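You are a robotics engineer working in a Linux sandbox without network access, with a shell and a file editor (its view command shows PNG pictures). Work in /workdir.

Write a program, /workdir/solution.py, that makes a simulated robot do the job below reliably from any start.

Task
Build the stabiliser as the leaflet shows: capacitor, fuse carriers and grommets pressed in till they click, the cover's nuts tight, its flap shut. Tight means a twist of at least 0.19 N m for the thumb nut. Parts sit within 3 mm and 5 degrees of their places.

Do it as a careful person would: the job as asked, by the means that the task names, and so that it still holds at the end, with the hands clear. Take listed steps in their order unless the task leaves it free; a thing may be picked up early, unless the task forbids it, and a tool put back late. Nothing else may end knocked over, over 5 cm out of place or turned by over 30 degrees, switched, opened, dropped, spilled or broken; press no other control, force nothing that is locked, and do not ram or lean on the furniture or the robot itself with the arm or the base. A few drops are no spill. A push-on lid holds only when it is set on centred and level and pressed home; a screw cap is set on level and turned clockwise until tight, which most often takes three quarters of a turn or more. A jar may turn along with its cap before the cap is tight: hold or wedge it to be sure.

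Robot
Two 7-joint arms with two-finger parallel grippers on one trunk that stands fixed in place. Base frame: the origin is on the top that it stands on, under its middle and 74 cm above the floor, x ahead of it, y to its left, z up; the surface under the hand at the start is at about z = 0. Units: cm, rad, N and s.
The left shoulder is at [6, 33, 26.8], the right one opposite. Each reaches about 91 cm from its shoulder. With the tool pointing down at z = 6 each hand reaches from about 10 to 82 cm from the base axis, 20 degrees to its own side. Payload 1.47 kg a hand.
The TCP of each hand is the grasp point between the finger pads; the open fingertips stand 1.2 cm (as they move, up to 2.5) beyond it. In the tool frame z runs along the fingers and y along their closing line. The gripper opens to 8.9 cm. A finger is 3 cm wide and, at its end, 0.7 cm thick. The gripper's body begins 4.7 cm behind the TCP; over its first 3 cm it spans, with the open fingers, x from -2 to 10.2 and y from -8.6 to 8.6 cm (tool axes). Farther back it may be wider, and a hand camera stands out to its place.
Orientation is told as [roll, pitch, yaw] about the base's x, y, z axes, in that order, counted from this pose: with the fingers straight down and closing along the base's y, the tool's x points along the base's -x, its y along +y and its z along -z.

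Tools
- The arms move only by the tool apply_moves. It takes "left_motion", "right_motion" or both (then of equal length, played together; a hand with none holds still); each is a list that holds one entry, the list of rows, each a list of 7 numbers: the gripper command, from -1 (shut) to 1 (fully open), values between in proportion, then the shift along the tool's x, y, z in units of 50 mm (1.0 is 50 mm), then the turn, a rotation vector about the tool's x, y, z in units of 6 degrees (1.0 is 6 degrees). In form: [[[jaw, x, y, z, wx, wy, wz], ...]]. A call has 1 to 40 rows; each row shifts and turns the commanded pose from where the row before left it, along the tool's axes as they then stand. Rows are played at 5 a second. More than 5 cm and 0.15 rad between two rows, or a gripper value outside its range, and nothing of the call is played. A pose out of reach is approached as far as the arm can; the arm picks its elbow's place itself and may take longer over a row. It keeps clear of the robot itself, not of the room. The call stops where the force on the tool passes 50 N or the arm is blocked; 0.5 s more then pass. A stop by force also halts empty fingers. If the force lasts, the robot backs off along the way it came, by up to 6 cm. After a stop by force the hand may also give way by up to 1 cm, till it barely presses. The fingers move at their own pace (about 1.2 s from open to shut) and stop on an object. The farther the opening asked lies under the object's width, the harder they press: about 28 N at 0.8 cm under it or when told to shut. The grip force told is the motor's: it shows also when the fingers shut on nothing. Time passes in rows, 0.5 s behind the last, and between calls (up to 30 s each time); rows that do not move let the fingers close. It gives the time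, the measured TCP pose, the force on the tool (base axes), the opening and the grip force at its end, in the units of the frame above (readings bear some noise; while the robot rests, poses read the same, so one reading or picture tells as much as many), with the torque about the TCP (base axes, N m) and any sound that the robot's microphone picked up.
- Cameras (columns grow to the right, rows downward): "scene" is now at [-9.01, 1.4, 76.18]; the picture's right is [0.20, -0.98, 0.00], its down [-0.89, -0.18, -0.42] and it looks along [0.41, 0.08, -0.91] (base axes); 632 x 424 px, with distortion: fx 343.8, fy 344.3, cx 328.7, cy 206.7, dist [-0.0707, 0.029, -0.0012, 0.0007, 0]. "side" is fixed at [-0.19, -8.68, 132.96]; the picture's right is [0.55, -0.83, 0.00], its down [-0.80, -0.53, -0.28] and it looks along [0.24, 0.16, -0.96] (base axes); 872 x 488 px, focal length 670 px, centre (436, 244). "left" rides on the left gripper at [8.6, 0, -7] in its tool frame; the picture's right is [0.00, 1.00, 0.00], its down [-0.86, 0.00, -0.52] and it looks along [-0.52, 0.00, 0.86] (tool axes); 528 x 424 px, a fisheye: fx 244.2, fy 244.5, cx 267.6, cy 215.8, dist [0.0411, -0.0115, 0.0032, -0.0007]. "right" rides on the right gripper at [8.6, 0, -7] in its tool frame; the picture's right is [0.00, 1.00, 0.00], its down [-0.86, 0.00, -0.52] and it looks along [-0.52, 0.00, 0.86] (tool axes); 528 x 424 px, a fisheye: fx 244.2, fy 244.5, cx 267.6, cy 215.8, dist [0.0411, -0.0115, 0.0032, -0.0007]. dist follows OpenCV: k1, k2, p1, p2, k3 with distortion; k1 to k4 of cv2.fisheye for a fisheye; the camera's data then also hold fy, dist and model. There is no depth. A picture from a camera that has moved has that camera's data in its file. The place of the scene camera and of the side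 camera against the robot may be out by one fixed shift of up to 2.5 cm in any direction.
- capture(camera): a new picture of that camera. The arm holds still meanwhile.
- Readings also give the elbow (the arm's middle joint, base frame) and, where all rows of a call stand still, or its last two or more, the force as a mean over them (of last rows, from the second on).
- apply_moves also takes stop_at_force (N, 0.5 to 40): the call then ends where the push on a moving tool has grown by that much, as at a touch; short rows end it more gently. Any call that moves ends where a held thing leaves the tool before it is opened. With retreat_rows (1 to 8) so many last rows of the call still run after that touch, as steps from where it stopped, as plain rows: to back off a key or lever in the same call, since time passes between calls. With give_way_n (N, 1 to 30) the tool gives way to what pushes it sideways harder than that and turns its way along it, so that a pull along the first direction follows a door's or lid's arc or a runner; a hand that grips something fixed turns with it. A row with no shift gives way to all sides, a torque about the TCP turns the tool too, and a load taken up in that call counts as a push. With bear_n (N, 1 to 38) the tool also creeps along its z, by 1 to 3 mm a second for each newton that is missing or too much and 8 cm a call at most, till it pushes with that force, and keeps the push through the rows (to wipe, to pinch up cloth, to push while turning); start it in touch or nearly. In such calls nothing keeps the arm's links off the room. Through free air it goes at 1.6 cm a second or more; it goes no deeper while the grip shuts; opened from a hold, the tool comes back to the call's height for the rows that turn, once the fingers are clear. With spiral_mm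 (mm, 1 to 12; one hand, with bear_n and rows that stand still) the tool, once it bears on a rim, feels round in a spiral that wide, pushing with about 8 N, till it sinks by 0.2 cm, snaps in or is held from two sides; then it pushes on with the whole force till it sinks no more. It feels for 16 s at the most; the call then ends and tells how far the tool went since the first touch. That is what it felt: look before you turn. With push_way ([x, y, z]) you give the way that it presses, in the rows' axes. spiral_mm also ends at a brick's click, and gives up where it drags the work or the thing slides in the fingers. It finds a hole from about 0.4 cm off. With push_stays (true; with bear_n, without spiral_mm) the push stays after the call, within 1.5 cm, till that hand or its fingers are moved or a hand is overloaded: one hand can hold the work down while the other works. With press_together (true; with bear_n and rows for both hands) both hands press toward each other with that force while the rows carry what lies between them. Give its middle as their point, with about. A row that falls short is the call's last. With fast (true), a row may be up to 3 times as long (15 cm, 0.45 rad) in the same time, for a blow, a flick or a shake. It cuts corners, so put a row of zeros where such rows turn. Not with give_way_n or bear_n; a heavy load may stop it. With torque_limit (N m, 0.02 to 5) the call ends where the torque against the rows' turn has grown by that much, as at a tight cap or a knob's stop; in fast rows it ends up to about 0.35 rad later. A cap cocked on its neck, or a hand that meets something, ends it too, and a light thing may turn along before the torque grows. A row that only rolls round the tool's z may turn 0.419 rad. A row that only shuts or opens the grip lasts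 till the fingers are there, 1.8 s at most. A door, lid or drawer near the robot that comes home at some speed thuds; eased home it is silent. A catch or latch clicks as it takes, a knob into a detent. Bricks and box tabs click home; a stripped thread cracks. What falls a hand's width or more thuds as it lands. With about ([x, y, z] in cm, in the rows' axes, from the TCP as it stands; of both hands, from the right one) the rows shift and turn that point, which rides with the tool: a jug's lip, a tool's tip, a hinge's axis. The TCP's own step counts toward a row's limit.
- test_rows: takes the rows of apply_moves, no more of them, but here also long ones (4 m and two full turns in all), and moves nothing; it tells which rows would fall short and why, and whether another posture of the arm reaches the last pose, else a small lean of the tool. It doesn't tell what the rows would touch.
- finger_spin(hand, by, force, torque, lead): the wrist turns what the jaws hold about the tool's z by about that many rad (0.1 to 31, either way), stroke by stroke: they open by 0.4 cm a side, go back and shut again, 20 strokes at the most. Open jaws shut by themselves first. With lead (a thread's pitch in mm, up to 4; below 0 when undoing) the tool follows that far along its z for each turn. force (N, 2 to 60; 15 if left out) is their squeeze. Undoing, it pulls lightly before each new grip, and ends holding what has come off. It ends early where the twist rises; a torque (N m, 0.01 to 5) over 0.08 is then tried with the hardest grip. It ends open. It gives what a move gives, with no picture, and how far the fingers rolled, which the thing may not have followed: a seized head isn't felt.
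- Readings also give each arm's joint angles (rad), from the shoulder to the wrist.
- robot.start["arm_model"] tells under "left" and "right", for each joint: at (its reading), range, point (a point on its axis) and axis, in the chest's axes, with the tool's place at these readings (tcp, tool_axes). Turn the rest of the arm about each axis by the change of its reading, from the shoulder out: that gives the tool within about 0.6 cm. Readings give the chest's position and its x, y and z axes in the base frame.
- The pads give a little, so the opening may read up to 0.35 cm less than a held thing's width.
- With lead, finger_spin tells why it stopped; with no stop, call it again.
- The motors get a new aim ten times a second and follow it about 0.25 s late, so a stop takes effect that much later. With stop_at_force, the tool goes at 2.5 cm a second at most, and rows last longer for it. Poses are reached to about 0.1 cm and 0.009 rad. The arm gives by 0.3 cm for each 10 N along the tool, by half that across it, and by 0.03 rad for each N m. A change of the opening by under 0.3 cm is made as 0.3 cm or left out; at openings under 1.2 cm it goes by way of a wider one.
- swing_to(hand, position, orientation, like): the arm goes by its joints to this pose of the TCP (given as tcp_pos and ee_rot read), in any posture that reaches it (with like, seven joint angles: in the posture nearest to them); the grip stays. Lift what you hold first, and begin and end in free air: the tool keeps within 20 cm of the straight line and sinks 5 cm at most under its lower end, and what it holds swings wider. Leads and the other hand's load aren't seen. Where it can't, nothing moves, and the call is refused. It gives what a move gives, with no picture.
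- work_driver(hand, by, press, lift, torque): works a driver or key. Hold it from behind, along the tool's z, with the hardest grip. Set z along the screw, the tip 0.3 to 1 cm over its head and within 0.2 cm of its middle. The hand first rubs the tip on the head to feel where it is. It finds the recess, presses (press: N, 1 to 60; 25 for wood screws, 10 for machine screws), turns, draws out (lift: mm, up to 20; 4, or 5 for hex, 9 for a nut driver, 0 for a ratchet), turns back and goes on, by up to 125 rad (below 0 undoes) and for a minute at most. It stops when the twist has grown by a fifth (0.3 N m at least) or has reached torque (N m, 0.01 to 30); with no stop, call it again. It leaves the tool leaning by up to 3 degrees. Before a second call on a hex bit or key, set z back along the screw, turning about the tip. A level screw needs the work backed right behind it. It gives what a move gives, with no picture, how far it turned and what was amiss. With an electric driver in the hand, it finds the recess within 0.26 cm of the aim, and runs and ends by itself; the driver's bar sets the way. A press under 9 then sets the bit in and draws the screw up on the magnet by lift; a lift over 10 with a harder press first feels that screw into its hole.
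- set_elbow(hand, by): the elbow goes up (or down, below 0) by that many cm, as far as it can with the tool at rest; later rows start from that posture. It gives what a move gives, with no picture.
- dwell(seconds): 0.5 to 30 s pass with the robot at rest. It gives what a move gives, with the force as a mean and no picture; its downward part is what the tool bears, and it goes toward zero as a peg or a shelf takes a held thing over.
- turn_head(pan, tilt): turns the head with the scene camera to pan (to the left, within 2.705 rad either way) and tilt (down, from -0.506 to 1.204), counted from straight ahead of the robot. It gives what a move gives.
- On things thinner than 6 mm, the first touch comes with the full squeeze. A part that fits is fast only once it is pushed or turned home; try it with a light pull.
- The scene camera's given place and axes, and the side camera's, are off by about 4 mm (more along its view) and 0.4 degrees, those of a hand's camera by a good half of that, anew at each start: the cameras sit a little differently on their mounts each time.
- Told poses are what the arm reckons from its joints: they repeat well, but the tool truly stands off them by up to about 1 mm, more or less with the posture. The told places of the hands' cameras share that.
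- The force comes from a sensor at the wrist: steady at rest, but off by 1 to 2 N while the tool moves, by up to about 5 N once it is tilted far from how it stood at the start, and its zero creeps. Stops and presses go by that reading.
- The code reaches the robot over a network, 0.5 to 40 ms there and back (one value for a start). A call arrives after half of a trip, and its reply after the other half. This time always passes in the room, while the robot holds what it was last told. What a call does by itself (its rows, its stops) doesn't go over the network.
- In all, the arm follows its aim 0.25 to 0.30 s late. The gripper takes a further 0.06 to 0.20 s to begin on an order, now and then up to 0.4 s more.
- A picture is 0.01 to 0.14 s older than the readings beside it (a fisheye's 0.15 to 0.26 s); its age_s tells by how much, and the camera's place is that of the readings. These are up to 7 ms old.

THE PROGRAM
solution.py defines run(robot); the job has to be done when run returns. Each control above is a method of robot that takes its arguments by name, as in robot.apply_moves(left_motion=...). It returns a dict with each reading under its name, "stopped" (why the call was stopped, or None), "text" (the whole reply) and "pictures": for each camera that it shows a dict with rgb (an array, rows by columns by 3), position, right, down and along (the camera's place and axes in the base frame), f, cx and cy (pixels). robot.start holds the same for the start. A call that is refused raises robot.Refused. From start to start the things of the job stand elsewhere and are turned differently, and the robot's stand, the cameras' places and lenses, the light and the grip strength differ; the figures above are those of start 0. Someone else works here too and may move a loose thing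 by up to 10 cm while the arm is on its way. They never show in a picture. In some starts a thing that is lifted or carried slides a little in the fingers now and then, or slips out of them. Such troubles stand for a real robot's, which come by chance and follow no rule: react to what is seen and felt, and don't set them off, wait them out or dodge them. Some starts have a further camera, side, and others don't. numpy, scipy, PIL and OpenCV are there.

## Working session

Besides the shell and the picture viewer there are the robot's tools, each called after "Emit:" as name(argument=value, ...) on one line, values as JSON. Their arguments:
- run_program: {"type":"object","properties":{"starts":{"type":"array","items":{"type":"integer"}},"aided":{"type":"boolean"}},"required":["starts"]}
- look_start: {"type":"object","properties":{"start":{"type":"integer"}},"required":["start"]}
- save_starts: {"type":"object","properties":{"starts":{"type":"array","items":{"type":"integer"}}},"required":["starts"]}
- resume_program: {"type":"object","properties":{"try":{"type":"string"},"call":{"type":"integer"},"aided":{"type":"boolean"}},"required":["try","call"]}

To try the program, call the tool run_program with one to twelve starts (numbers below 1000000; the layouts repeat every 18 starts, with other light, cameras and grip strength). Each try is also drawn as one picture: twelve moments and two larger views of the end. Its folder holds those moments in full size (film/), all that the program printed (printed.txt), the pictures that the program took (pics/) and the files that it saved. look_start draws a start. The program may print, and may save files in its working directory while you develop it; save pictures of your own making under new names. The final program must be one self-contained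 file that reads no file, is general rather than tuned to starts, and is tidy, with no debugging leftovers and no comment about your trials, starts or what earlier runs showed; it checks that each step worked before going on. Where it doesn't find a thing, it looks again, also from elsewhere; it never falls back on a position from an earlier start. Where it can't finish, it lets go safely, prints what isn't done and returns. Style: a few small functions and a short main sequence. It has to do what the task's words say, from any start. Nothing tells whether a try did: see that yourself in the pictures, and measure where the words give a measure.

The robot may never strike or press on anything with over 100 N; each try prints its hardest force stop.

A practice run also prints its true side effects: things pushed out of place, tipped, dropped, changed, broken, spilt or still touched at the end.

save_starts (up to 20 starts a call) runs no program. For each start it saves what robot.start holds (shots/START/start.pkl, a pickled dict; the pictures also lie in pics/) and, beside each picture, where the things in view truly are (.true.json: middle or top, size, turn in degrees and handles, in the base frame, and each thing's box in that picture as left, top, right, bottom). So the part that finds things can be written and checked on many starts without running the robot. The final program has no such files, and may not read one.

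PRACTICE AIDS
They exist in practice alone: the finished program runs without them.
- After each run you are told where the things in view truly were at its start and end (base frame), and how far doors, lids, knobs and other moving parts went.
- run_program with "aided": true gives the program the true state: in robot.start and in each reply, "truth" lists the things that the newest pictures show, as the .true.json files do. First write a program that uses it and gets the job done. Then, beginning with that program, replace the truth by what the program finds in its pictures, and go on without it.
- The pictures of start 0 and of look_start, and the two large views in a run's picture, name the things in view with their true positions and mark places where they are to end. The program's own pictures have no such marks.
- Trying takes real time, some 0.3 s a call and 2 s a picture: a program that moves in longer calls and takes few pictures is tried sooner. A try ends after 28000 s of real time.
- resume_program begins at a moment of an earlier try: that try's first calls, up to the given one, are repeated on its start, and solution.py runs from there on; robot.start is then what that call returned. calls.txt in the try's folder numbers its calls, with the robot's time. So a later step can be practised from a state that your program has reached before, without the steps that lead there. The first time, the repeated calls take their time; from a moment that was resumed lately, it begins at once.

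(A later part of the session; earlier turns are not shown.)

Emit:
run_program(starts=[0,1,2,3,7,9], aided=true)

```text
start 0: the program ran to its end; ended at 365 s after 190 calls; force stops 0; side effects: stab fuse is still touched; picture: runs/020_start0/film.png
truly, at the start (base frame, cm): stabiliser case middle [29.7, 15.8, 4.1], turned -96.0 degrees; painted cover middle [26.4, -23.3, 3.3], turned -98.0 degrees; capacitor middle [30.5, 32.0, 2.3], turned -99.0 degrees; fuse carrier middle [21.2, 38.6, 1.0], turned -146.0 degrees; fuse carrier middle [37.7, 13.3, 1.0], turned -37.0 degrees; cable grommet middle [15.1, 10.0, 1.2], turned 45.0 degrees; cable grommet middle [44.1, -0.6, 1.2], turned -75.0 degrees; thumb nut middle [35.4, -2.3, 0.7], turned 5.0 degrees; thumb nut middle [19.6, 7.4, 0.7], turned -75.0 degrees; punch holder middle [45.1, 55.0, 2.8], turned -90.0 degrees; leaflet middle [64.8, 18.7, 13.3], turned -87.0 degrees; stripper plate middle [35.6, 50.0, 0.5], turned -90.0 degrees; fuse flap middle [23.0, -17.6, 4.7], turned to 112.6 degrees (shut 0.0, open 110.0); die plate middle [26.6, 50.0, 0.7], turned -90.0 degrees
truly, at the end (base frame, cm): stabiliser case middle [29.4, 12.0, 4.1], turned -96.0 degrees; painted cover middle [26.4, -23.3, 3.3], turned -98.0 degrees; capacitor middle [30.1, 5.1, 3.1], turned -74.0 degrees; fuse carrier middle [29.3, 11.0, 15.5], turned 83.0 degrees; fuse carrier middle [37.7, 13.3, 1.0], turned -37.0 degrees; cable grommet middle [15.1, 10.0, 1.2], turned 45.0 degrees; cable grommet middle [44.1, -0.6, 1.2], turned -75.0 degrees; thumb nut middle [35.4, -2.3, 0.7], turned 5.0 degrees; thumb nut middle [19.6, 7.4, 0.7], turned -75.0 degrees; fuse flap middle [23.0, -17.6, 4.7],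 turned to 112.6 degrees (shut 0.0, open 110.0); leaflet middle [64.8, 18.7, 13.3], turned -87.0 degrees; die plate middle [26.6, 50.0, 0.7], turned -90.0 degrees; stripper plate middle [35.6, 50.0, 0.5], turned -90.0 degrees
truly, parts that move: fuse flap turns from 0 (shut) to 110 (open) degrees: 112.6 at the start, 112.6 to 112.6 on the way, 112.6 at the end

start 1: the program ran to its end; ended at 2294 s after 1026 calls; force stops 0; side effects: none; picture: runs/020_start1/film.png
truly, at the start (base frame, cm): stabiliser case middle [25.0, 11.9, 4.1], turned 56.0 degrees; painted cover middle [47.2, -28.6, 2.1], turned 139.0 degrees; capacitor middle [31.6, 33.3, 2.3], turned -72.0 degrees; fuse carrier middle [43.1, 8.2, 1.0], turned 51.0 degrees; fuse carrier middle [36.7, 4.9, 1.0], turned -4.0 degrees; cable grommet middle [6.2, 19.9, 1.2], turned 73.0 degrees; cable grommet middle [42.3, 40.4, 1.2], turned 170.0 degrees; thumb nut middle [43.0, -3.8, 0.7], turned -87.0 degrees; thumb nut middle [51.7, -2.3, 0.7], turned -95.0 degrees; leaflet middle [64.7, 13.9, 13.3], turned -89.0 degrees; punch holder middle [45.1, 55.0, 2.8], turned -90.0 degrees; stripper plate middle [35.6, 50.0, 0.5], turned -90.0 degrees; die plate middle [26.6, 50.0, 0.7], turned -90.0 degrees; leaflet middle [62.5, 70.0, 13.3], turned -90.0 degrees; fuse flap middle [53.6, -29.0, 4.4], turned to 114.1 degrees (shut 0.0, open 110.0)
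truly, at the end (base frame, cm): stabiliser case middle [25.0, 11.9, 4.1], turned 56.0 degrees; painted cover middle [25.0, 11.9, 8.0], turned -34.0 degrees; capacitor middle [27.6, 18.3, 3.1], turned -15.0 degrees; fuse carrier middle [21.6, 6.8, 4.1], turned 56.0 degrees; fuse carrier middle [23.9, 10.1, 4.1], turned 56.0 degrees; cable grommet middle [29.8, 10.4, 4.5], turned -124.0 degrees; cable grommet middle [32.4, 14.2, 4.5], turned 56.0 degrees; thumb nut middle [30.4, 19.9, 7.6], turned -48.0 degrees; thumb nut middle [19.6, 4.0, 7.6], turned 166.0 degrees
truly, parts that move: fuse flap turns from 0 (shut) to 110 (open) degrees: 114.1 at the start, 114.1 to 115 on the way, 115 at the end

start 2: the program ran to its end; ended at 525 s after 260 calls; force stops 0; side effects: none; picture: runs/020_start2/film.png
truly, at the start (base frame, cm): stabiliser case middle [23.5, -5.2, 4.1], turned 144.0 degrees; painted cover middle [45.6, -45.4, 2.1], turned -158.0 degrees; capacitor middle [28.6, 10.7, 2.3], turned -139.0 degrees; fuse carrier middle [41.0, 21.1, 2.4], turned -78.0 degrees; fuse carrier middle [22.2, 23.8, 1.0], turned 136.0 degrees; cable grommet middle [39.6, 32.4, 1.2], turned 33.0 degrees; cable grommet middle [41.4, -6.3, 1.2], turned 157.0 degrees; thumb nut middle [40.4, -16.0, 0.7], turned 9.0 degrees; thumb nut middle [50.1, -19.3, 0.7], turned 38.0 degrees; leaflet middle [61.2, 13.5, 13.3], turned -94.0 degrees; stripper plate middle [35.6, 40.0, 0.5], turned -90.0 degrees; punch holder middle [45.1, 45.0, 2.8], turned -90.0 degrees; die plate middle [26.6, 40.0, 0.7], turned -90.0 degrees; fuse flap middle [48.7, -39.8, 4.4], turned to 114.1 degrees (shut 0.0, open 110.0)
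truly, at the end (base frame, cm): stabiliser case middle [23.5, -5.3, 4.1], turned 144.0 degrees; painted cover middle [45.6, -45.4, 2.1], turned -158.0 degrees; capacitor middle [17.1, -2.5, 3.1], turned -54.0 degrees; fuse carrier middle [28.4, -8.9, 4.1], turned 144.0 degrees; fuse carrier middle [25.2, -6.4, 4.1], turned 144.0 degrees; cable grommet middle [40.2, 23.1, 1.2], turned 59.0 degrees; cable grommet middle [25.2, -0.5, 4.5], turned 145.0 degrees; thumb nut middle [40.4, -16.0, 0.7], turned 9.0 degrees; thumb nut middle [50.1, -19.3, 0.7], turned 38.0 degrees; leaflet middle [61.2, 13.5, 13.3], turned -94.0 degrees; stripper plate middle [35.6, 40.0, 0.5], turned -90.0 degrees; punch holder middle [45.1, 45.0, 2.8], turned -90.0 degrees; die plate middle [26.6, 40.0, 0.7], turned -90.0 degrees; leaflet middle [62.4, 60.0, 13.3], turned -90.0 degrees
truly, parts that move: fuse flap turns from 0 (shut) to 110 (open) degrees: 114.1 at the start, 114.1 to 114.1 on the way, 114.1 at the end

start 3: the program ran to its end; ended at 495 s after 259 calls; force stops 0; side effects: none; picture: runs/020_start3/film.png
truly, at the start (base frame, cm): stabiliser case middle [20.9, 13.0, 4.1], turned -89.0 degrees; painted cover middle [27.8, -34.6, 2.1], turned 144.0 degrees; capacitor middle [32.8, 8.0, 2.3], turned -139.0 degrees; fuse carrier middle [8.6, 21.7, 1.0], turned 160.0 degrees; fuse carrier middle [8.6, 8.8, 1.0], turned -47.0 degrees; cable grommet middle [34.7, 41.5, 1.2], turned 119.0 degrees; cable grommet middle [30.7, 18.2, 1.2], turned 54.0 degrees; thumb nut middle [30.1, -8.6, 0.7], turned -153.0 degrees; thumb nut middle [36.1, -17.1, 0.7], turned 41.0 degrees; leaflet middle [53.4, 16.9, 13.3], turned -89.0 degrees; punch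 holder middle [35.1, 55.0, 2.8], turned -90.0 degrees; stripper plate middle [25.6, 50.0, 0.5], turned -90.0 degrees; fuse flap middle [34.2, -34.3, 4.4], turned to 114.1 degrees (shut 0.0, open 110.0); leaflet middle [52.4, 70.0, 13.3], turned -90.0 degrees; die plate middle [16.6, 50.0, 0.7], turned -90.0 degrees
truly, at the end (base frame, cm): stabiliser case middle [20.9, 13.0, 4.1], turned -89.0 degrees; painted cover middle [27.8, -34.6, 2.1], turned 144.0 degrees; capacitor middle [22.4, 6.2, 3.1], turned -126.0 degrees; fuse carrier middle [8.6, 21.7, 1.0], turned 160.0 degrees; fuse carrier middle [20.9, 15.1, 4.1], turned 91.0 degrees; cable grommet middle [34.7, 41.5, 1.2], turned 119.0 degrees; cable grommet middle [30.7, 18.2, 1.2], turned 54.0 degrees; thumb nut middle [30.1, -8.6, 0.7], turned -153.0 degrees; thumb nut middle [36.1, -17.1, 0.7], turned 41.0 degrees
truly, parts that move: fuse flap turns from 0 (shut) to 110 (open) degrees: 114.1 at the start, 114.1 to 114.1 on the way, 114.1 at the end

start 7: the program ran to its end; ended at 649 s after 332 calls; force stops 0; side effects: stab fuse is still touched; picture: runs/020_start7/film.png
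truly, at the start (base frame, cm): stabiliser case middle [31.2, 0.5, 4.1], turned -102.0 degrees; painted cover middle [47.3, -33.5, 2.1], turned 92.0 degrees; capacitor middle [16.4, 11.5, 2.3], turned -85.0 degrees; fuse carrier middle [24.7, 29.6, 1.0], turned -75.0 degrees; fuse carrier middle [27.9, 14.5, 1.0], turned -129.0 degrees; cable grommet middle [34.8, 27.1, 1.2], turned -28.0 degrees; cable grommet middle [17.0, 21.6, 1.2], turned -102.0 degrees; thumb nut middle [44.3, -9.8, 0.7], turned 75.0 degrees; thumb nut middle [47.2, -15.2, 0.7], turned 37.0 degrees; stripper plate middle [35.6, 45.0, 0.5], turned -90.0 degrees; punch holder middle [45.1, 50.0, 2.8], turned -90.0 degrees; die plate middle [26.6, 45.0, 0.7], turned -90.0 degrees; leaflet middle [63.2, 7.5, 13.3], turned -86.0 degrees; fuse flap middle [51.5, -38.4, 4.4], turned to 114.1 degrees (shut 0.0, open 110.0)
truly, at the end (base frame, cm): stabiliser case middle [31.2, 0.4, 4.1], turned -103.0 degrees; painted cover middle [47.3, -33.5, 2.1], turned 92.0 degrees; capacitor middle [31.0, -6.5, 3.1], turned -91.0 degrees; fuse carrier middle [31.0, -0.4, 15.1], turned 77.0 degrees; fuse carrier middle [27.9, 14.5, 1.0], turned -129.0 degrees; cable grommet middle [34.8, 27.1, 1.2], turned -28.0 degrees; cable grommet middle [17.0, 21.6, 1.2], turned -102.0 degrees; thumb nut middle [44.3, -9.8, 0.7], turned 75.0 degrees; thumb nut middle [47.2, -15.2, 0.7], turned 37.0 degrees; leaflet middle [63.2, 7.5, 13.3], turned -86.0 degrees
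truly, parts that move: fuse flap turns from 0 (shut) to 110 (open) degrees: 114.1 at the start, 114.1 to 114.1 on the way, 114.1 at the end

start 9: the program ran to its end; ended at 524 s after 294 calls; force stops 0; side effects: none; picture: runs/020_start9/film.png
truly, at the start (base frame, cm): stabiliser case middle [24.0, -0.1, 4.1], turned -118.0 degrees; painted cover middle [46.9, -41.6, 2.1], turned -85.0 degrees; capacitor middle [21.1, 17.0, 2.3], turned -44.0 degrees; fuse carrier middle [34.8, 8.5, 1.8], turned 18.0 degrees; fuse carrier middle [36.8, 3.4, 1.0], turned -170.0 degrees; cable grommet middle [25.1, 24.0, 1.2], turned 86.0 degrees; cable grommet middle [46.7, -1.3, 1.2], turned 34.0 degrees; thumb nut middle [44.5, -40.2, 0.7], turned 142.0 degrees; thumb nut middle [39.5, -12.5, 0.7], turned -146.0 degrees; fuse flap middle [42.5, -36.9, 4.4], turned to 115.0 degrees (shut 0.0, open 110.0); stripper plate middle [35.6, 40.0, 0.5], turned -90.0 degrees; punch holder middle [45.1, 45.0, 2.8], turned -90.0 degrees; leaflet middle [67.1, 4.8, 13.3], turned -93.0 degrees; die plate middle [26.6, 40.0, 0.7], turned -90.0 degrees
truly, at the end (base frame, cm): stabiliser case middle [24.0, -0.1, 4.1], turned -118.0 degrees; painted cover middle [46.9, -41.6, 2.1], turned -85.0 degrees; capacitor middle [22.1, -6.7, 3.1], turned -53.0 degrees; fuse carrier middle [34.4, 7.7, 1.8], turned 16.0 degrees; fuse carrier middle [25.1, 1.8, 4.1], turned -118.0 degrees; cable grommet middle [25.1, 24.0, 1.2], turned 86.0 degrees; cable grommet middle [46.7, -1.3, 1.2], turned 34.0 degrees; thumb nut middle [44.5, -40.2, 0.7], turned 142.0 degrees; thumb nut middle [39.5, -12.5, 0.7], turned -146.0 degrees
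truly, parts that move: fuse flap turns from 0 (shut) to 110 (open) degrees: 115 at the start, 115 to 115 on the way, 115 at the end
```

```bash
cd /workdir; cat > tools/lg <<'E'
#!/bin/bash
# short log of runs: tools/lg 020
for d in /workdir/runs/$1*; do echo "#### ${d##*/}"; grep -E "^==|TROUBLE|OFFER|leant|REFUSED|Error|^Stopped" $d/log.txt | sed -E 's/  TROUBLE (Trouble )?/!/; s/  OFFER short/o/; s/== STEP /\n/; s/ cpu.*//; s/^#[0-9]+ swing_to REFUSED (.{25}).*/REF \1/; s/NoWay the arm finds no free way.*/nw/; s/ < \[.(\w+).*/<\1/; s/^#([0-9]+) .*leant(.{60}).*/LEANT \1 \2/' | uniq -c | sed -E 's/^ *1 //; s/^ *([0-9]+) (.*)/\2 x\1/' | tr '\n' ';' | sed -E 's/;;+/\n/g; s/^;//' | cut -c1-${2:-600}; echo; done
E
chmod +x tools/lg; tools/lg 020
```

```text
#### 020_start0
place_case  call 4
press_in capacitor call 88;o -0.94
press_in fuse carrier call 105;o 1.10;o 0.79;o -0.12;o -0.11;o -0.02;o -0.18;o -0.20;o -0.31;!the fuse carrier does not go in<offer;!NoWay no arm can get there<first_of x5;Stopped at the fuse carrier 1: no arm can get there. Not done: fuse carrier 1, fuse carrier 2, grommet 1, grommet 2, cover, thumb nut 1, thumb nut 2, flap.;!NoWay no arm can get there<first_of;== END call 190;

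#### 020_start1
place_case  call 4;!nw x4;!NoWay no arm can get there<first_of;!nw x4;!NoWay no arm can get there<first_of;!nw x4;!NoWay no arm can get there<first_of;!nw x4;!NoWay no arm can get there<first_of;!nw x4;!NoWay no arm can get there<first_of
press_in capacitor call 32;o -0.05
press_in fuse carrier call 49;o 1.09 x2;o 1.13;o 1.11;o 1.10;o 1.08;o 0.02
press_in fuse carrier call 126;o -0.02
press_in grommet call 143;!NoWay no arm can get there<first_of;!nw x13;!NoWay no arm can get there<first_of;!nw x6;REF it found no way there; no x8;!nw;!NoWay no arm can get there<first_of;o -0.08
press_in grommet call 269;o 0.34
put_on_cover  call 289;o 0.00
tighten_nut  call 308;o 1.02;o 0.85;o 0.95;o 0.91;o 0.94;o 0.95;o 0.96 x2;!the thumb nut does not go in<offer;o 0.94 x2;o 0.96;o 0.77;o 0.92;o 0.85;o 0.87;o 0.72;!the thumb nut does not go in<offer;!the part slipped out of the fingers<take;o 0.96;o 0.94;o 0.93;o 0.85;o 0.86;o 0.85;o 0.93;o 0.72;!the thumb nut does not go in<offer;o 0.87;o 0.92;o 0.93;o 0.86;o 0.95;o 0.91;o 0.94;o 0.79;!the thumb nut does not go in<offer;REF it found no way there; no;o 0.88;o 0.87;o 0.92;o 0.87;o 0.96;o 0.44
tighten_nut  call 807;!no thumb nut is to be seen<find;!the part slipped out of the fingers<take;o 0.94;o 0.36;!the nut does not come tight<tighten_nut;!nw x12;!NoWay no arm can get there<first_of;!nw x2;!no thumb nut is to be seen<find x2;Stopped at the thumb nut 2: no thumb nut is to be seen. Not done: thumb nut 2, flap.;== END call 1026;

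#### 020_start2
place_case  call 4;!nw
press_in capacitor call 43;o -0.17
press_in fuse carrier call 60;REF it found no way there; no;o -0.01
press_in fuse carrier call 80;o 0.55;o 0.64;o -0.46
press_in grommet call 117;o 0.06
press_in grommet call 135;!the fingers missed the grommet<pick;!nw x3;!NoWay no arm can get there<first_of;!nw x8;!NoWay no arm can get there<first_of;!nw x8;!NoWay no arm can get there<first_of;!nw x8;!NoWay no arm can get there<first_of;!nw x8;!NoWay no arm can get there<first_of;!nw x8;!NoWay no arm can get there<first_of;!nw x3;!NoWay no arm can get there<first_of;!nw x3;!NoWay no arm can get there<first_of;!nw x8;!NoWay no arm can get there<first_of;!nw x8;!NoWay no arm can get there<first_of;!nw x8;!NoWay no arm can get there<first_of;!nw x8;!NoWay no arm can get there<first_of;!nw x8;!N

#### 020_start3
place_case  call 4
press_in capacitor call 47;o -0.93
press_in fuse carrier call 65;o 0.11
press_in fuse carrier call 104;!nw x8;!NoWay no arm can get there<first_of;!nw x8;!NoWay no arm can get there<first_of;!nw x8;!NoWay no arm can get there<first_of;!nw x8;!NoWay no arm can get there<first_of;!nw x8;!NoWay no arm can get there<first_of;!nw x8;!NoWay no arm can get there<first_of;Stopped at the fuse carrier 2: no arm can get there. Not done: fuse carrier 2, grommet 1, grommet 2, cover, thumb nut 1, thumb nut 2, flap.;== END call 259;

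#### 020_start7
place_case  call 4
press_in capacitor call 48;o -0.89
press_in fuse carrier call 65;o 1.04;o 0.92;o 0.84;o 0.83 x2;o 0.99;o 0.93 x2;!the fuse carrier does not go in<offer;!nw;o 1.10;o 1.04;o 0.88;o 0.52;o 0.48;o -0.40;o -0.56;o -0.59;!the fuse carrier does not go in<offer;!nw;REF it found no way there; no;o 1.04;o 0.99;o -0.04;o -0.09;o 0.14;o 0.16;o -0.01;o 0.16;!the fuse carrier does not go in<offer;!NoWay no arm can get there<first_of x3;Stopped at the fuse carrier 1: no arm can get there. Not done: fuse carrier 1, fuse carrier 2, grommet 1, grommet 2, cover, thumb nut 1, thumb nut 2, flap.;!NoWay no arm can get there<first_of;== END call 332;

#### 020_start9
place_case  call 4;!nw
press_in capacitor call 43;o -0.28
press_in fuse carrier call 60;!the fingers met something<pick;!nw;o 0.07
press_in fuse carrier call 126;!nw x3;!the fuse carrier has moved<pick;!nw;!NoWay no arm can get there<first_of;!nw;!NoWay no arm can get there<first_of;!nw;!NoWay no arm can get there<first_of;!nw;!NoWay no arm can get there<first_of;!nw;!NoWay no arm can get there<first_of;Stopped at the fuse carrier 2: no arm can get there. Not done: fuse carrier 2, grommet 1, grommet 2, cover, thumb nut 1, thumb nut 2, flap.;== END call 294;
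```

```bash
cd /workdir; awk '/STEP press_in fuse/{f=1} f' runs/020_start7/log.txt | head -60 | cut -c1-250; grep mount= runs/020_*/log.txt | cut -c1-290
```

```text
== STEP press_in fuse carrier call 65 cpu 10
  match [0.3s] fuse carrier n=3 c=[24.04 29.7   0.97] up=[-1.  0.  0.] q=0.41 s=[175, 160, 105, 101]
#66 swing r t=116.2 p=[24.08, 26.0, 10.83] F=[0.0, 0.5, -0.3] w=3.72 dq=0.02 q=[ 1.24  0.47  0.01  1.84  0.14  0.59 -0.42]   
#67 capture right (168s)
  match [0.1s] fuse carrier n=1 c=[24.66 29.77  0.97] up=[-1.  0.  0.] q=0.75 s=[107, 86, 74, 56]
  match [0.1s] fuse carrier n=1 c=[27.96 14.86  0.97] up=[-1.  0.  0.] q=0.73 s=[63, 56, 49, 42]
  match [0.1s] fuse carrier n=1 c=[51.09 26.9   1.74] up=[0. 0. 1.] q=0.23 s=[30, 29, 25, -6]
#68 swing r t=120.8 p=[24.11, 30.65, 11.48] F=[-0.2, 0.3, -0.3] w=3.72 dq=0.04 q=[ 1.32  0.78 -0.04  1.24  0.03  1.12  2.33]   
#69 capture right (176s)
  match [0.2s] fuse carrier n=2 c=[24.72 29.8   0.97] up=[-1.  0.  0.] q=0.72 s=[215, 155, 123, 61]
  match [0.4s] fuse carrier n=2 c=[24.71 29.83  1.03] up=[-1.   -0.   -0.03] q=0.72 s=[215, 154, 119, 81] raised
  refine [0.0s] fuse carrier c=[24.69 29.77  0.97] yaw=66.4 up=[-1.  0. -0.] share=0.71 moved=[-0.03 -0.03 -0.  ] [ 0.  -0.   1.5] truth [24.7, 29.6, 1.0] yaw -75.0 tilt 90
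  choose [0.7s] 3.7 right w4.6 lean45 cam-0.7 ; 4.5 left w4.6 lean45 cam-0.7 
#70 swing r t=127.8 p=[25.23, 27.62, 9.97] F=[0.9, 0.3, -0.1] w=3.72 dq=0.06 q=[ 1.22  0.49 -0.01  1.93  1.5   0.42 -1.96]   
#71 capture right (185s)
  refine [0.0s] fuse carrier c=[24.68 29.74  0.97] yaw=91.1 up=[-1.  0. -0.] share=0.64 moved=[-0.   -0.03 -0.  ] [0.  0.  0.2] truth [24.7, 29.6, 1.0] yaw -75.0 tilt 90
#72 apply r t=129.5 p=[25.35, 27.5, 7.88] F=[0.6, 0.0, 0.1] w=5.6    
#73 apply r t=132.2 p=[25.19, 27.66, 2.88] F=[0.1, 0.2, -0.3] w=5.6  {'stop_at_force': 8}  
#74 apply r t=134.0 p=[25.18, 27.66, 2.89] F=[0.2, 0.1, 0.0] w=4.61    
#75 apply r t=135.9 p=[25.16, 27.67, 9.85] F=[0.4, -0.2, -0.7] w=4.61    
#76 swing r t=137.9 p=[19.46, 21.2, 14.74] F=[0.7, 0.1, -1.0] w=4.61 dq=0.02 q=[ 1.19  0.47 -0.07  1.69  0.59  1.19 -1.05]   
#77 swing r t=139.8 p=[31.52, 1.85, 15.27] F=[0.0, 0.5, -0.9] w=4.61 dq=0.02 q=[ 1.11  0.58 -0.07  1.51 -0.18  1.8  -0.28]   
#78 capture right (197s)
  refine [0.0s] fuse carrier c=[31.18  0.11 12.81] yaw=-102.4 up=[0. 0. 1.] share=0.76 moved=[0.27 0.03 0.04] [-0.1 -0.2 -0.1] truth [31.1, 0.0, 12.7] yaw 77.0 tilt 3
  refine [0.0s] case c=[31.24  0.23  4.1 ] yaw=-102.9 up=[-0. -0.  1.] share=0.88 moved=[ 0.07 -0.22  0.  ] [ 0.  -0.  -0.4] truth [31.2, 0.4, 4.1] yaw -103.0 tilt 0
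#79 apply r t=140.8 p=[32.07, 4.08, 15.51] F=[0.2, 0.6, -0.5] w=4.61    
#80 apply r t=143.8 p=[32.06, 4.02, 10.48] F=[0.0, 0.4, -0.4] w=4.61  {'stop_at_force': 8}  
#81 apply r t=148.7 p=[32.05, 4.41, 7.54] F=[-0.5, 0.9, 0.7] w=4.61  {'stop_at_force': 26} STOP stopped in row 22 (right hand): the force on the tool changed by as mu 
  OFFER short 1.04
#82 apply r t=150.9 p=[32.06, 3.98, 15.45] F=[0.0, 0.7, -0.7] w=4.61    
#83 apply r t=151.8 p=[31.51, 1.86, 15.29] F=[0.2, 0.8, -0.3] w=4.61    
#84 capture right (212s)
  refine [0.0s] fuse carrier c=[31.1  -0.15 12.99] yaw=-102.7 up=[0.02 0.   1.  ] share=0.77 moved=[-0.27 -0.01  0.08] [-0.1 -0.8  0.1] truth [31.1, -0.1, 12.9] yaw 77.0 tilt 5
  refine [0.0s] case c=[31.13  0.29  4.1 ] yaw=-102.8 up=[-0. -0.  1.] share=0.57 moved=[-0.11  0.06  0.  ] [0.  0.  0.1] truth [31.2, 0.4, 4.1] yaw -103.0 tilt 0
#85 apply r t=152.9 p=[32.07, 4.3, 15.3] F=[0.2, 0.8, 0.0] w=4.61    
#86 apply r t=155.8 p=[32.02, 4.27, 10.43] F=[-0.1, 0.8, -0.4] w=4.61  {'stop_at_force': 8}  
#87 apply r t=161.1 p=[32.1, 4.67, 7.29] F=[-0.1, 0.8, -0.2] w=4.61  {'stop_at_force': 26} STOP stopped in row 24 (right hand): the force on the tool changed by as mu 
  OFFER short 0.92
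#88 apply r t=163.2 p=[32.03, 4.33, 15.41] F=[0.0, 0.9, -0.5] w=4.61    
#89 apply r t=164.4 p=[31.53, 1.79, 15.26] F=[0.1, 0.7, -0.4] w=4.61    
#90 capture right (225s)
  refine [0.0s] fuse carrier c=[31.08 -0.51 13.24] yaw=-102.7 up=[0.17 0.01 0.98] share=0.77 moved=[0.09 0.02 0.02] [-0.1 -9.  -0. ] truth [31.1, -0.3, 13.1] yaw 77.0 tilt 12
  refine [0.0s] case c=[31.23  0.28  4.1 ] yaw=-102.9 up=[-0. -0.  1.] share=0.76 moved=[ 0.1  -0.01  0.  ] [ 0.  -0.  -0.1] truth [31.2, 0.4, 4.1] yaw -103.0 tilt 0
#91 apply r t=165.6 p=[32.06, 4.23, 15.48] F=[0.0, 0.4, -0.6] w=4.61    
#92 apply r t=168.6 p=[32.02, 4.08, 10.38] F=[-0.2, 0.5, -0.1] w=4.61  {'stop_at_force': 8}  
#93 apply r t=173.9 p=[32.11, 4.53, 7.28] F=[0.2, 0.6, -0.4] w=4.61  {'stop_at_force': 26} STOP stopped in row 24 (right hand): the force on the tool changed by as mu 
  OFFER short 0.84
#94 apply r t=176.1 p=[32.11, 4.19, 15.48] F=[0.1, 0.8, -0.6] w=4.61    
#95 apply r t=177.2 p=[31.48, 1.83, 15.28] F=[0.0, 0.6, -0.1] w=4.61    
#96 capture right (238s)
  refine [0.0s] fuse carrier c=[31.   -0.54 13.38] yaw=-102.4 up=[-0.07  0.01  1.  ] share=0.47 moved=[-0.9  -0.02  0.01] [ 0.1 14.   0. ] truth [31.0, -0.5, 13.5] yaw 78.0 tilt 24
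  refine [0.0s] case c=[31.14  0.3   4.1 ] yaw=-102.8 up=[-0. -0.  1.] share=0.61 moved=[-0.09  0.02  0.  ] [0. 0. 0.] truth [31.2, 0.4, 4.1] yaw -103.0 tilt 0
#97 apply r t=178.5 p=[32.18, 4.87, 14.75] F=[0.0, 0.9, -0.3] w=4.61    
#98 apply r t=181.4 p=[32.14, 4.94, 9.75] F=[0.1, 0.7, -0.7] w=4.61  {'stop_at_force': 8}  
#99 apply r t=186.5 p=[32.26, 5.32, 6.6] F=[-0.1, 1.1, 2.0] w=4.61  {'stop_at_force': 26} STOP stopped in row 23 (right hand): the force on the tool changed by as mu 
  OFFER short 0.83
#100 apply r t=188.7 p=[32.15, 4.92, 14.76] F=[0.1, 0.6, -0.5] w=4.61    
#101 apply r t=189.8 p=[31.55, 1.83, 15.21] F=[-0.1, 0.9, -0.3] w=4.61    
#102 capture right (253s)
  refine [0.0s] fuse carrier c=[31.04 -0.55 13.28] yaw=-102.4 up=[-0.12 -0.    0.99] share=0.61 moved=[-0.14 -0.02  0.01] [ 0.2  3.  -0.2] truth [31.0, -0.4, 13.5] yaw 78.0 tilt 24
runs/020_start0/log.txt:  refine [0.1s] case c=[29.65 15.73  4.1 ] yaw=-96.6 up=[0. 0. 1.] share=0.86 moved=[ 0.06 -0.02 -0.  ] [-0.   0.  -0.1] truth [29.7, 15.8, 4.1] yaw -96.0 tilt 0 mount=[-0.09  0.1  -0.2   0.3  -0.27 -0.13]
runs/020_start0/log.txt:  refine [0.1s] case c=[29.5  15.86  4.1 ] yaw=-95.9 up=[-0. -0.  1.] share=0.75 moved=[-0.15  0.14  0.  ] [0.  0.  0.7] truth [29.7, 15.8, 4.1] yaw -96.0 tilt 0 mount=[ 0.36 -0.35 -0.18  0.05 -0.09 -0.14]
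runs/020_start1/log.txt:  refine [0.1s] case c=[25.05 11.92  4.1 ] yaw=56.4 up=[-0. -0.  1.] share=0.89 moved=[ 0.53 -0.2  -0.  ] [-0. -0.  0.] truth [25.0, 11.9, 4.1] yaw 56.0 tilt 0 mount=[ 0.17  0.08  0.3   0.1  -0.13 -0.12]
runs/020_start1/log.txt:  refine [0.1s] case c=[25.06 11.98  4.1 ] yaw=56.2 up=[0. 0. 1.] share=0.86 moved=[ 0.01  0.06 -0.  ] [ 0.   0.  -0.2] truth [25.0, 11.9, 4.1] yaw 56.0 tilt 0 mount=[ 0.07  0.44 -0.14  0.19  0.12  0.07]
runs/020_start2/log.txt:  refine [0.1s] case c=[23.56 -5.21  4.1 ] yaw=143.9 up=[-0. -0.  1.] share=0.85 moved=[ 0.   -0.03 -0.  ] [ 0.  -0.   0.1] truth [23.5, -5.2, 4.1] yaw 144.0 tilt 0 mount=[ 0.13  0.12  0.05 -0.31 -0.08 -0.09]
runs/020_start2/log.txt:  refine [0.1s] case c=[23.53 -5.13  4.1 ] yaw=144.2 up=[-0. -0.  1.] share=0.81 moved=[-0.03  0.07  0.  ] [ 0.  -0.   0.3] truth [23.5, -5.2, 4.1] yaw 144.0 tilt 0 mount=[ 0.1  -0.25  0.48 -0.24 -0.28 -0.18]
runs/020_start3/log.txt:  refine [0.1s] case c=[20.83 12.98  4.1 ] yaw=-89.4 up=[ 0. -0.  1.] share=0.89 moved=[-0.08  0.08  0.  ] [-0.  0.  0.] truth [20.9, 13.0, 4.1] yaw -89.0 tilt 0 mount=[-0.07  0.13 -0.26  0.25  0.35  0.13]
runs/020_start3/log.txt:  refine [0.1s] case c=[20.95 13.01  4.1 ] yaw=-89.5 up=[ 0. -0.  1.] share=0.87 moved=[ 0.12  0.03 -0.  ] [ 0.   0.  -0.1] truth [20.9, 13.0, 4.1] yaw -89.0 tilt 0 mount=[ 0.16  0.28  0.01 -0.1   0.04 -0.02]
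runs/020_start7/log.txt:  refine [0.1s] case c=[31.16  0.41  4.1 ] yaw=-102.5 up=[0. 0. 1.] share=0.71 moved=[ 0.1  -0.06 -0.  ] [-0. -0. -0.] truth [31.2, 0.5, 4.1] yaw -102.0 tilt 0 mount=[ 0.17  0.05 -0.08 -0.25  0.6   0.29]
runs/020_start7/log.txt:  refine [0.1s] case c=[31.17  0.52  4.1 ] yaw=-102.4 up=[0. 0. 1.] share=0.83 moved=[ 0.01  0.11 -0.  ] [0.  0.  0.2] truth [31.2, 0.5, 4.1] yaw -102.0 tilt 0 mount=[ 0.24  0.13 -0.09  0.08 -0.25 -0.21]
runs/020_start9/log.txt:  refine [0.1s] case c=[24.02 -0.13  4.1 ] yaw=-118.2 up=[ 0. -0.  1.] share=0.86 moved=[-0.3  -0.11 -0.  ] [ 0.   0.  -0.5] truth [24.0, -0.1, 4.1] yaw -118.0 tilt 0 mount=[-0.24 -0.01 -0.34  0.    0.16  0.15]
runs/020_start9/log.txt:  refine [0.1s] case c=[24.08 -0.11  4.1 ] yaw=-117.8 up=[-0. -0.  1.] share=0.87 moved=[0.07 0.02 0.  ] [ 0.  -0.   0.5] truth [24.0, -0.1, 4.1] yaw -118.0 tilt 0 mount=[-0.01 -0.26 -0.07 -0.03 -0.13 -0.07]
```

```bash
cd /workdir; ls runs | head -20; cut -c1-200 runs/008*/printed.txt | head -50; grep -h "stop_at_force': 26" runs/020_start[0239]/log.txt | cut -c1-330 | head -5
```

```text
002_start0
003_start7
004_start7
005_start7
006_start7
007_start7
008_start7
009_start7
010_start7
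011_start21
011_start23
012_start21
012_start23
013_start18
013_start19
013_start20
013_start24
013_start26
013_start27
013_start28
{'name': 'fuse carrier', 'centre': [24.7, 29.6, 1.0], 'size': [2.0, 4.6, 3.5], 'yaw': -75.0, 'tilt': 90, 'foot_top_z': [0.0, 2.0]}
swing right [25.28 27.44 24.  ] t=4.7 p=[25.3, 27.44, 23.97] rot=[-0.002, 0.958, -1.312] F=[0.4, 0.0, -0.1] T=[0.02, 0.04, 0.04] w=8.88 gf=0.0 stopped=None [] [1.161, 0.223, 0.007, 1.993, 1.428, 0.534
go right [25.28 27.44  2.72] {} t=12.2 p=[25.24, 27.45, 2.69] rot=[0.0, 0.958, -1.309] F=[0.7, -0.3, 0.1] T=[0.03, 0.06, 0.05] w=4.61 gf=26.6 stopped=None []
swing right [32.03  4.16 24.  ] t=18.3 p=[32.09, 4.15, 24.04] rot=[-0.002, -0.609, -1.782] F=[0.1, 0.5, -0.6] T=[-0.09, 0.02, 0.01] w=4.61 gf=27.3 stopped=None [] [1.059, 0.443, -0.002, 1.424, -0.176,
   TRUE [([31.7, 2.6, 11.0], 78.0, 0, [9.2, 12.8], None), ([27.9, 14.5, 1.0], -129.0, 90, [0.0, 2.0], None)]
go right [32.03  4.16  8.09] {} t=21.4 p=[32.08, 4.15, 8.08] rot=[0.0, -0.613, -1.79] F=[-0.2, 0.4, -0.3] T=[-0.04, -0.02, 0.02] w=4.61 gf=27.8 stopped=None []
   TRUE [([31.7, 2.6, 5.8], 77.0, 0, [4.0, 7.5], None), ([27.9, 14.5, 1.0], -129.0, 90, [0.0, 2.0], None)]
go right [32.03  4.16  5.29] {'stop_at_force': 3} t=23.6 p=[32.08, 4.12, 7.21] rot=[0.002, -0.613, -1.789] F=[0.0, -0.2, 0.5] T=[-0.08, 0.01, 0.03] w=4.61 gf=27.7 stopped=stopped in row 8 (right hand)
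   TRUE [([31.7, 2.5, 4.9], 78.0, 0, [3.2, 6.7], None), ([27.9, 14.5, 1.0], -129.0, 90, [0.0, 2.0], None)]
[32.03053868  4.16393833  6.28624333]
go right [32.03  4.16  5.29] {'stop_at_force': 10} t=25.6 p=[32.07, 4.11, 6.85] rot=[-0.002, -0.615, -1.788] F=[0.3, 0.6, -1.0] T=[-0.09, -0.02, 0.06] w=4.61 gf=27.9 stopped=stopped in row 7 (right ha
   TRUE [([31.7, 2.5, 4.5], 78.0, 0, [2.8, 6.3], None), ([27.9, 14.5, 1.0], -129.0, 90, [0.0, 2.0], None)]
go right [32.03  4.16  4.79] {'stop_at_force': 22} t=28.2 p=[32.08, 4.16, 6.37] rot=[0.002, -0.623, -1.791] F=[-0.7, -1.2, 1.3] T=[-0.05, -0.02, 0.06] w=4.61 gf=27.5 stopped=stopped in row 11 (right h
   TRUE [([31.7, 2.5, 4.1], 77.0, 1, [2.3, 5.8], None), ([27.9, 14.5, 1.0], -129.0, 90, [0.0, 2.0], None)]
   TRUE [([31.7, 2.5, 4.1], 78.0, 0, [2.3, 5.8], None), ([27.9, 14.5, 1.0], -129.0, 90, [0.0, 2.0], None)]
{'name': 'painted cover', 'centre': [47.3, -33.5, 2.1], 'size': [10.5, 22.0, 4.2], 'yaw': 92.0, 'tilt': 0, 'foot_top_z': [0.0, 4.2]}
swing right [ 46.5  -33.53  24.  ] t=34.7 p=[46.44, -33.56, 23.98] rot=[0.002, 0.002, -1.534] F=[0.3, 0.6, 0.2] T=[-0.08, 0.05, 0.0] w=5.47 gf=0.0 stopped=None [] [-0.002, -0.225, -0.012, 2.244, -0.00
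go right [ 46.5  -33.53   5.09] {} t=41.7 p=[46.47, -33.52, 5.08] rot=[0.002, 0.0, -1.534] F=[-0.8, 0.4, 0.7] T=[0.12, -0.01, 0.03] w=1.08 gf=28.1 stopped=None []
go right [ 46.5  -33.53  17.09] {} t=43.2 p=[46.46, -33.52, 17.04] rot=[0.0, 0.002, -1.534] F=[0.1, 0.1, -2.8] T=[0.0, 0.04, 0.01] w=1.08 gf=27.8 stopped=None []
   TRUE [([47.2, -33.5, 14.1], 92.0, 0, [12.0, 16.2], None)]
swing right [31.04 -0.35 24.  ] t=47.0 p=[31.09, -0.4, 24.04] rot=[0.0, 0.004, -0.22] F=[0.3, 0.0, -2.3] T=[-0.02, 0.07, 0.0] w=1.08 gf=27.9 stopped=None [] [0.881, -0.199, 0.03, 2.217, 0.01, 1.126, -
   TRUE [([31.2, 0.4, 13.1], 167.0, 0, [10.9, 15.2], None)]
[31.04381226 -0.35024051 11.09460956]
go right [31.04 -0.35 10.09] {'stop_at_force': 6} t=55.5 p=[31.07, -0.35, 11.02] rot=[0.0, 0.004, -0.22] F=[-0.4, 0.4, -2.0] T=[-0.05, -0.05, 0.01] w=1.08 gf=27.6 stopped=stopped in row 28 (right hand
   TRUE [([31.2, 0.4, 8.0], 167.0, 0, [5.9, 10.2], None)]
   TRUE [([31.3, 0.4, 8.0], 167.0, 0, [5.9, 10.1], None)]
#103 apply r t=179.4 p=[30.07, 5.35, 5.09] F=[-5.6, -3.2, 21.0] w=2.77  {'stop_at_force': 26}  ['heard: snap']
#145 apply r t=259.5 p=[29.61, 15.8, 7.49] F=[0.2, -0.1, -0.3] w=4.61  {'stop_at_force': 26} STOP stopped in row 23 (right hand): the force on the tool changed by as mu 
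#151 apply r t=272.5 p=[29.66, 16.27, 7.23] F=[0.2, -0.2, -0.2] w=4.61  {'stop_at_force': 26} STOP stopped in row 26 (right hand): the force on the tool changed by as mu 
#157 apply r t=286.7 p=[29.66, 16.72, 6.14] F=[-0.9, -0.6, 2.2] w=4.61  {'stop_at_force': 26} STOP stopped in row 31 (right hand): the force on the tool changed by as mu 
#163 apply r t=301.1 p=[29.8, 16.41, 6.14] F=[0.4, -0.6, 0.9] w=4.61  {'stop_at_force': 26} STOP stopped in row 29 (right hand): the force on the tool changed by as mu 
```

```bash
cd /workdir; awk '/STEP tighten_nut/{f=1} f' runs/020_start1/log.txt | grep -vE "^#[0-9]+ (swing|capture)" | head -48 | cut -c1-230
```

```text
== STEP tighten_nut  call 308 cpu 75
  find_walls [0.0s] -48.7 79.3
  match [0.1s] case n=3 c=[24.45 12.13  6.62] up=[0. 0. 1.] q=0.51 s=[236]
  match [0.0s] case n=1 c=[57.88 57.17  6.63] up=[0. 0. 1.] q=0.35 s=[62]
  refine [0.1s] case c=[24.62 12.12  6.63] yaw=56.8 up=[0. 0. 1.] share=0.89 moved=[ 0.17 -0.    0.  ] [ 0.  -0.   0.2] truth [25.0, 11.9, 4.1] yaw 56.0 tilt 0
  match [0.2s] thumb nut n=3 c=[51.69 -2.31  0.71] up=[0. 0. 1.] q=0.38 s=[139, 124, 110]
  match [0.1s] thumb nut n=1 c=[43.04 -3.69  0.71] up=[0. 0. 1.] q=0.64 s=[83, 81, 61]
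  match [0.1s] thumb nut n=1 c=[51.73 -2.31  0.71] up=[-0.  0. -1.] q=0.67 s=[76, 75, 55]
  match [0.2s] thumb nut n=2 c=[51.77 -2.32  0.71] up=[0. 0. 1.] q=0.58 s=[134, 134, 90]
  match [0.3s] thumb nut n=2 c=[51.81 -2.31  0.84] up=[-0.07 -0.04 -1.  ] q=0.61 s=[138, 134, 85] raised
  refine [0.0s] thumb nut c=[51.8  -2.28  0.71] yaw=-3.0 up=[ 0. -0.  1.] share=0.60 moved=[ 0.02  0.04 -0.  ] [-0.  -0.  -0.3] truth [51.7, -2.3, 0.7] yaw -95.0 tilt 0
  refine [0.0s] thumb nut c=[51.81 -2.28  0.71] yaw=174.5 up=[-0. -0. -1.] share=0.59 moved=[-0.02  0.05  0.  ] [-0.  -0.  -4.6] truth [51.7, -2.3, 0.7] yaw -95.0 tilt 0
  choose [11.5s] 5.2 right w2.48 lean30 cam-0.5 [41.    8.3   0.53]; 5.2 left w2.48 lean30 cam-0.5 [ 17.   -12.3    0.53]; 5.7 left w2.48 lean45 cam0.7 [41.    7.7   0.53]; 6.1 right w2.48 lean45 cam0.7 [41.21  7.79  0.53]
  refine [0.0s] thumb nut c=[51.82 -2.34  0.71] yaw=-8.0 up=[ 0. -0.  1.] share=0.63 moved=[ 0.02 -0.06  0.  ] [-0.  0. -5.] truth [51.7, -2.3, 0.7] yaw -95.0 tilt 0
#340 apply r t=663.1 p=[51.25, -2.07, 8.11] F=[-0.3, -0.1, 0.2] w=3.43    
#341 apply r t=665.8 p=[51.33, -1.81, 3.18] F=[-0.4, -0.1, 0.4] w=3.43  {'stop_at_force': 8}  
#342 apply r t=667.5 p=[51.34, -1.81, 3.19] F=[0.0, -0.4, 0.6] w=2.49    
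#343 apply r t=669.5 p=[51.28, -1.77, 10.15] F=[-0.4, -0.3, -0.5] w=2.49    
  refine [0.0s] thumb nut c=[41.    7.98  8.22] yaw=-57.8 up=[-0.37  0.21  0.91] share=0.68 moved=[ 0.01 -0.   -0.01] [ 0.  -0.1 -0. ] truth [41.0, 8.1, 8.2] yaw -149.0 tilt 25
#346 apply r t=672.5 p=[41.04, 7.53, 5.11] F=[-0.2, -0.2, -0.2] w=2.49    
#347 apply r t=675.6 p=[41.06, 7.56, 3.43] F=[0.1, -0.2, 0.5] w=2.49  {'stop_at_force': 3} STOP stopped in row 13 (right hand): the force on the tool changed by as mu 
#348 apply r t=677.1 p=[41.06, 7.55, 3.43] F=[0.2, -0.2, 0.3] w=3.48    
#349 apply r t=679.3 p=[40.98, 7.52, 12.47] F=[-0.3, -0.1, 0.0] w=3.48    
  match [0.1s] thumb nut n=1 c=[41.1   8.36  0.71] up=[0. 0. 1.] q=0.64 s=[77, 76, 64]
  match [0.1s] thumb nut n=1 c=[42.93 -3.54  0.71] up=[0. 0. 1.] q=0.51 s=[58, 55, 47]
  match [0.1s] thumb nut n=1 c=[30.39 19.3   0.71] up=[0. 0. 1.] q=0.27 s=[65, 51, 40]
  match [0.2s] thumb nut n=2 c=[41.09  8.4   0.71] up=[0. 0. 1.] q=0.63 s=[149, 127, 118]
  match [0.3s] thumb nut n=2 c=[41.08  8.39  0.82] up=[0.06 0.02 1.  ] q=0.64 s=[152, 148, 118] raised
  refine [0.0s] thumb nut c=[41.08  8.41  0.71] yaw=37.3 up=[0. 0. 1.] share=0.62 moved=[-0.01  0.01  0.  ] [ 0.  -0.  -9.5] truth [41.0, 8.4, 0.7] yaw -145.0 tilt 0
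  choose [1.2s] 0.8 right w2.48 lean0 cam0.0 ; 0.8 right w2.48 lean0 cam0.0 ; 1.4 left w2.48 lean0 cam0.0 ; 1.4 left w2.48 lean0 cam0.0 
  refine [0.0s] thumb nut c=[41.08  8.48  0.71] yaw=33.6 up=[ 0. -0.  1.] share=0.70 moved=[-0.    0.07  0.  ] [-0.  -0.  -3.7] truth [41.0, 8.4, 0.7] yaw -145.0 tilt 0
#356 apply r t=689.3 p=[41.04, 8.44, 7.77] F=[-0.1, 0.0, -0.4] w=3.48    
#357 apply r t=692.0 p=[41.12, 8.52, 2.79] F=[0.1, -0.2, 0.0] w=3.48  {'stop_at_force': 8}  
#358 apply r t=693.7 p=[41.12, 8.52, 2.8] F=[0.2, 0.0, 0.1] w=2.49    
#359 apply r t=695.7 p=[41.15, 8.52, 9.8] F=[0.1, 0.1, -0.5] w=2.49    
  refine [0.0s] thumb nut c=[18.09  4.98 16.91] yaw=56.9 up=[-0.   -0.01  1.  ] share=0.91 moved=[-0.12 -0.05  0.01] [ 0.1  0.8 -0. ] truth [18.2, 4.8, 16.9] yaw -122.0 tilt 0
  refine [0.1s] case c=[24.31 12.02  6.62] yaw=56.9 up=[-0.  0.  1.] share=0.77 moved=[-0.31 -0.1  -0.  ] [-0.   0.   0.1] truth [25.0, 11.9, 4.1] yaw 56.0 tilt 0
#362 apply r t=698.2 p=[19.66, 3.58, 18.98] F=[0.0, 0.1, -0.8] w=2.49    
#363 apply r t=701.1 p=[19.64, 3.62, 14.0] F=[-0.1, 0.0, -0.6] w=2.49  {'stop_at_force': 8}  
#364 apply r t=705.3 p=[19.58, 3.71, 11.01] F=[0.2, -0.4, 0.2] w=2.49  {'stop_at_force': 4} STOP stopped in row 18 (right hand): the force on the tool changed by as mu 
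  OFFER short 1.02
#365 apply r t=707.4 p=[19.57, 3.54, 19.02] F=[-0.1, 0.0, -0.7] w=2.49    
#366 apply r t=708.3 p=[18.12, 4.95, 18.93] F=[-0.4, -0.2, -0.6] w=2.49    
  refine [0.0s] thumb nut c=[18.07  5.05 16.83] yaw=56.9 up=[-0.   -0.02  1.  ] share=0.89 moved=[-0.02 -0.01  0.01] [ 0.   0.2 -0. ] truth [18.1, 4.9, 16.8] yaw -122.0 tilt 0
  refine [0.1s] case c=[24.66 12.28  6.62] yaw=56.8 up=[-0. -0.  1.] share=0.84 moved=[ 0.36  0.26 -0.  ] [-0.   0.  -0.1] truth [25.0, 11.9, 4.1] yaw 56.0 tilt 0
#368 apply r t=709.4 p=[19.95, 3.81, 19.06] F=[0.0, 0.1, -0.6] w=2.49    
#369 apply r t=712.3 p=[19.94, 3.78, 14.0] F=[0.1, -0.2, -0.5] w=2.49  {'stop_at_force': 8}  
#370 apply r t=716.6 p=[19.84, 3.95, 10.85] F=[-0.8, -0.2, 0.0] w=2.49  {'stop_at_force': 4} STOP stopped in row 19 (right hand): the force on the tool changed by as mu 
```

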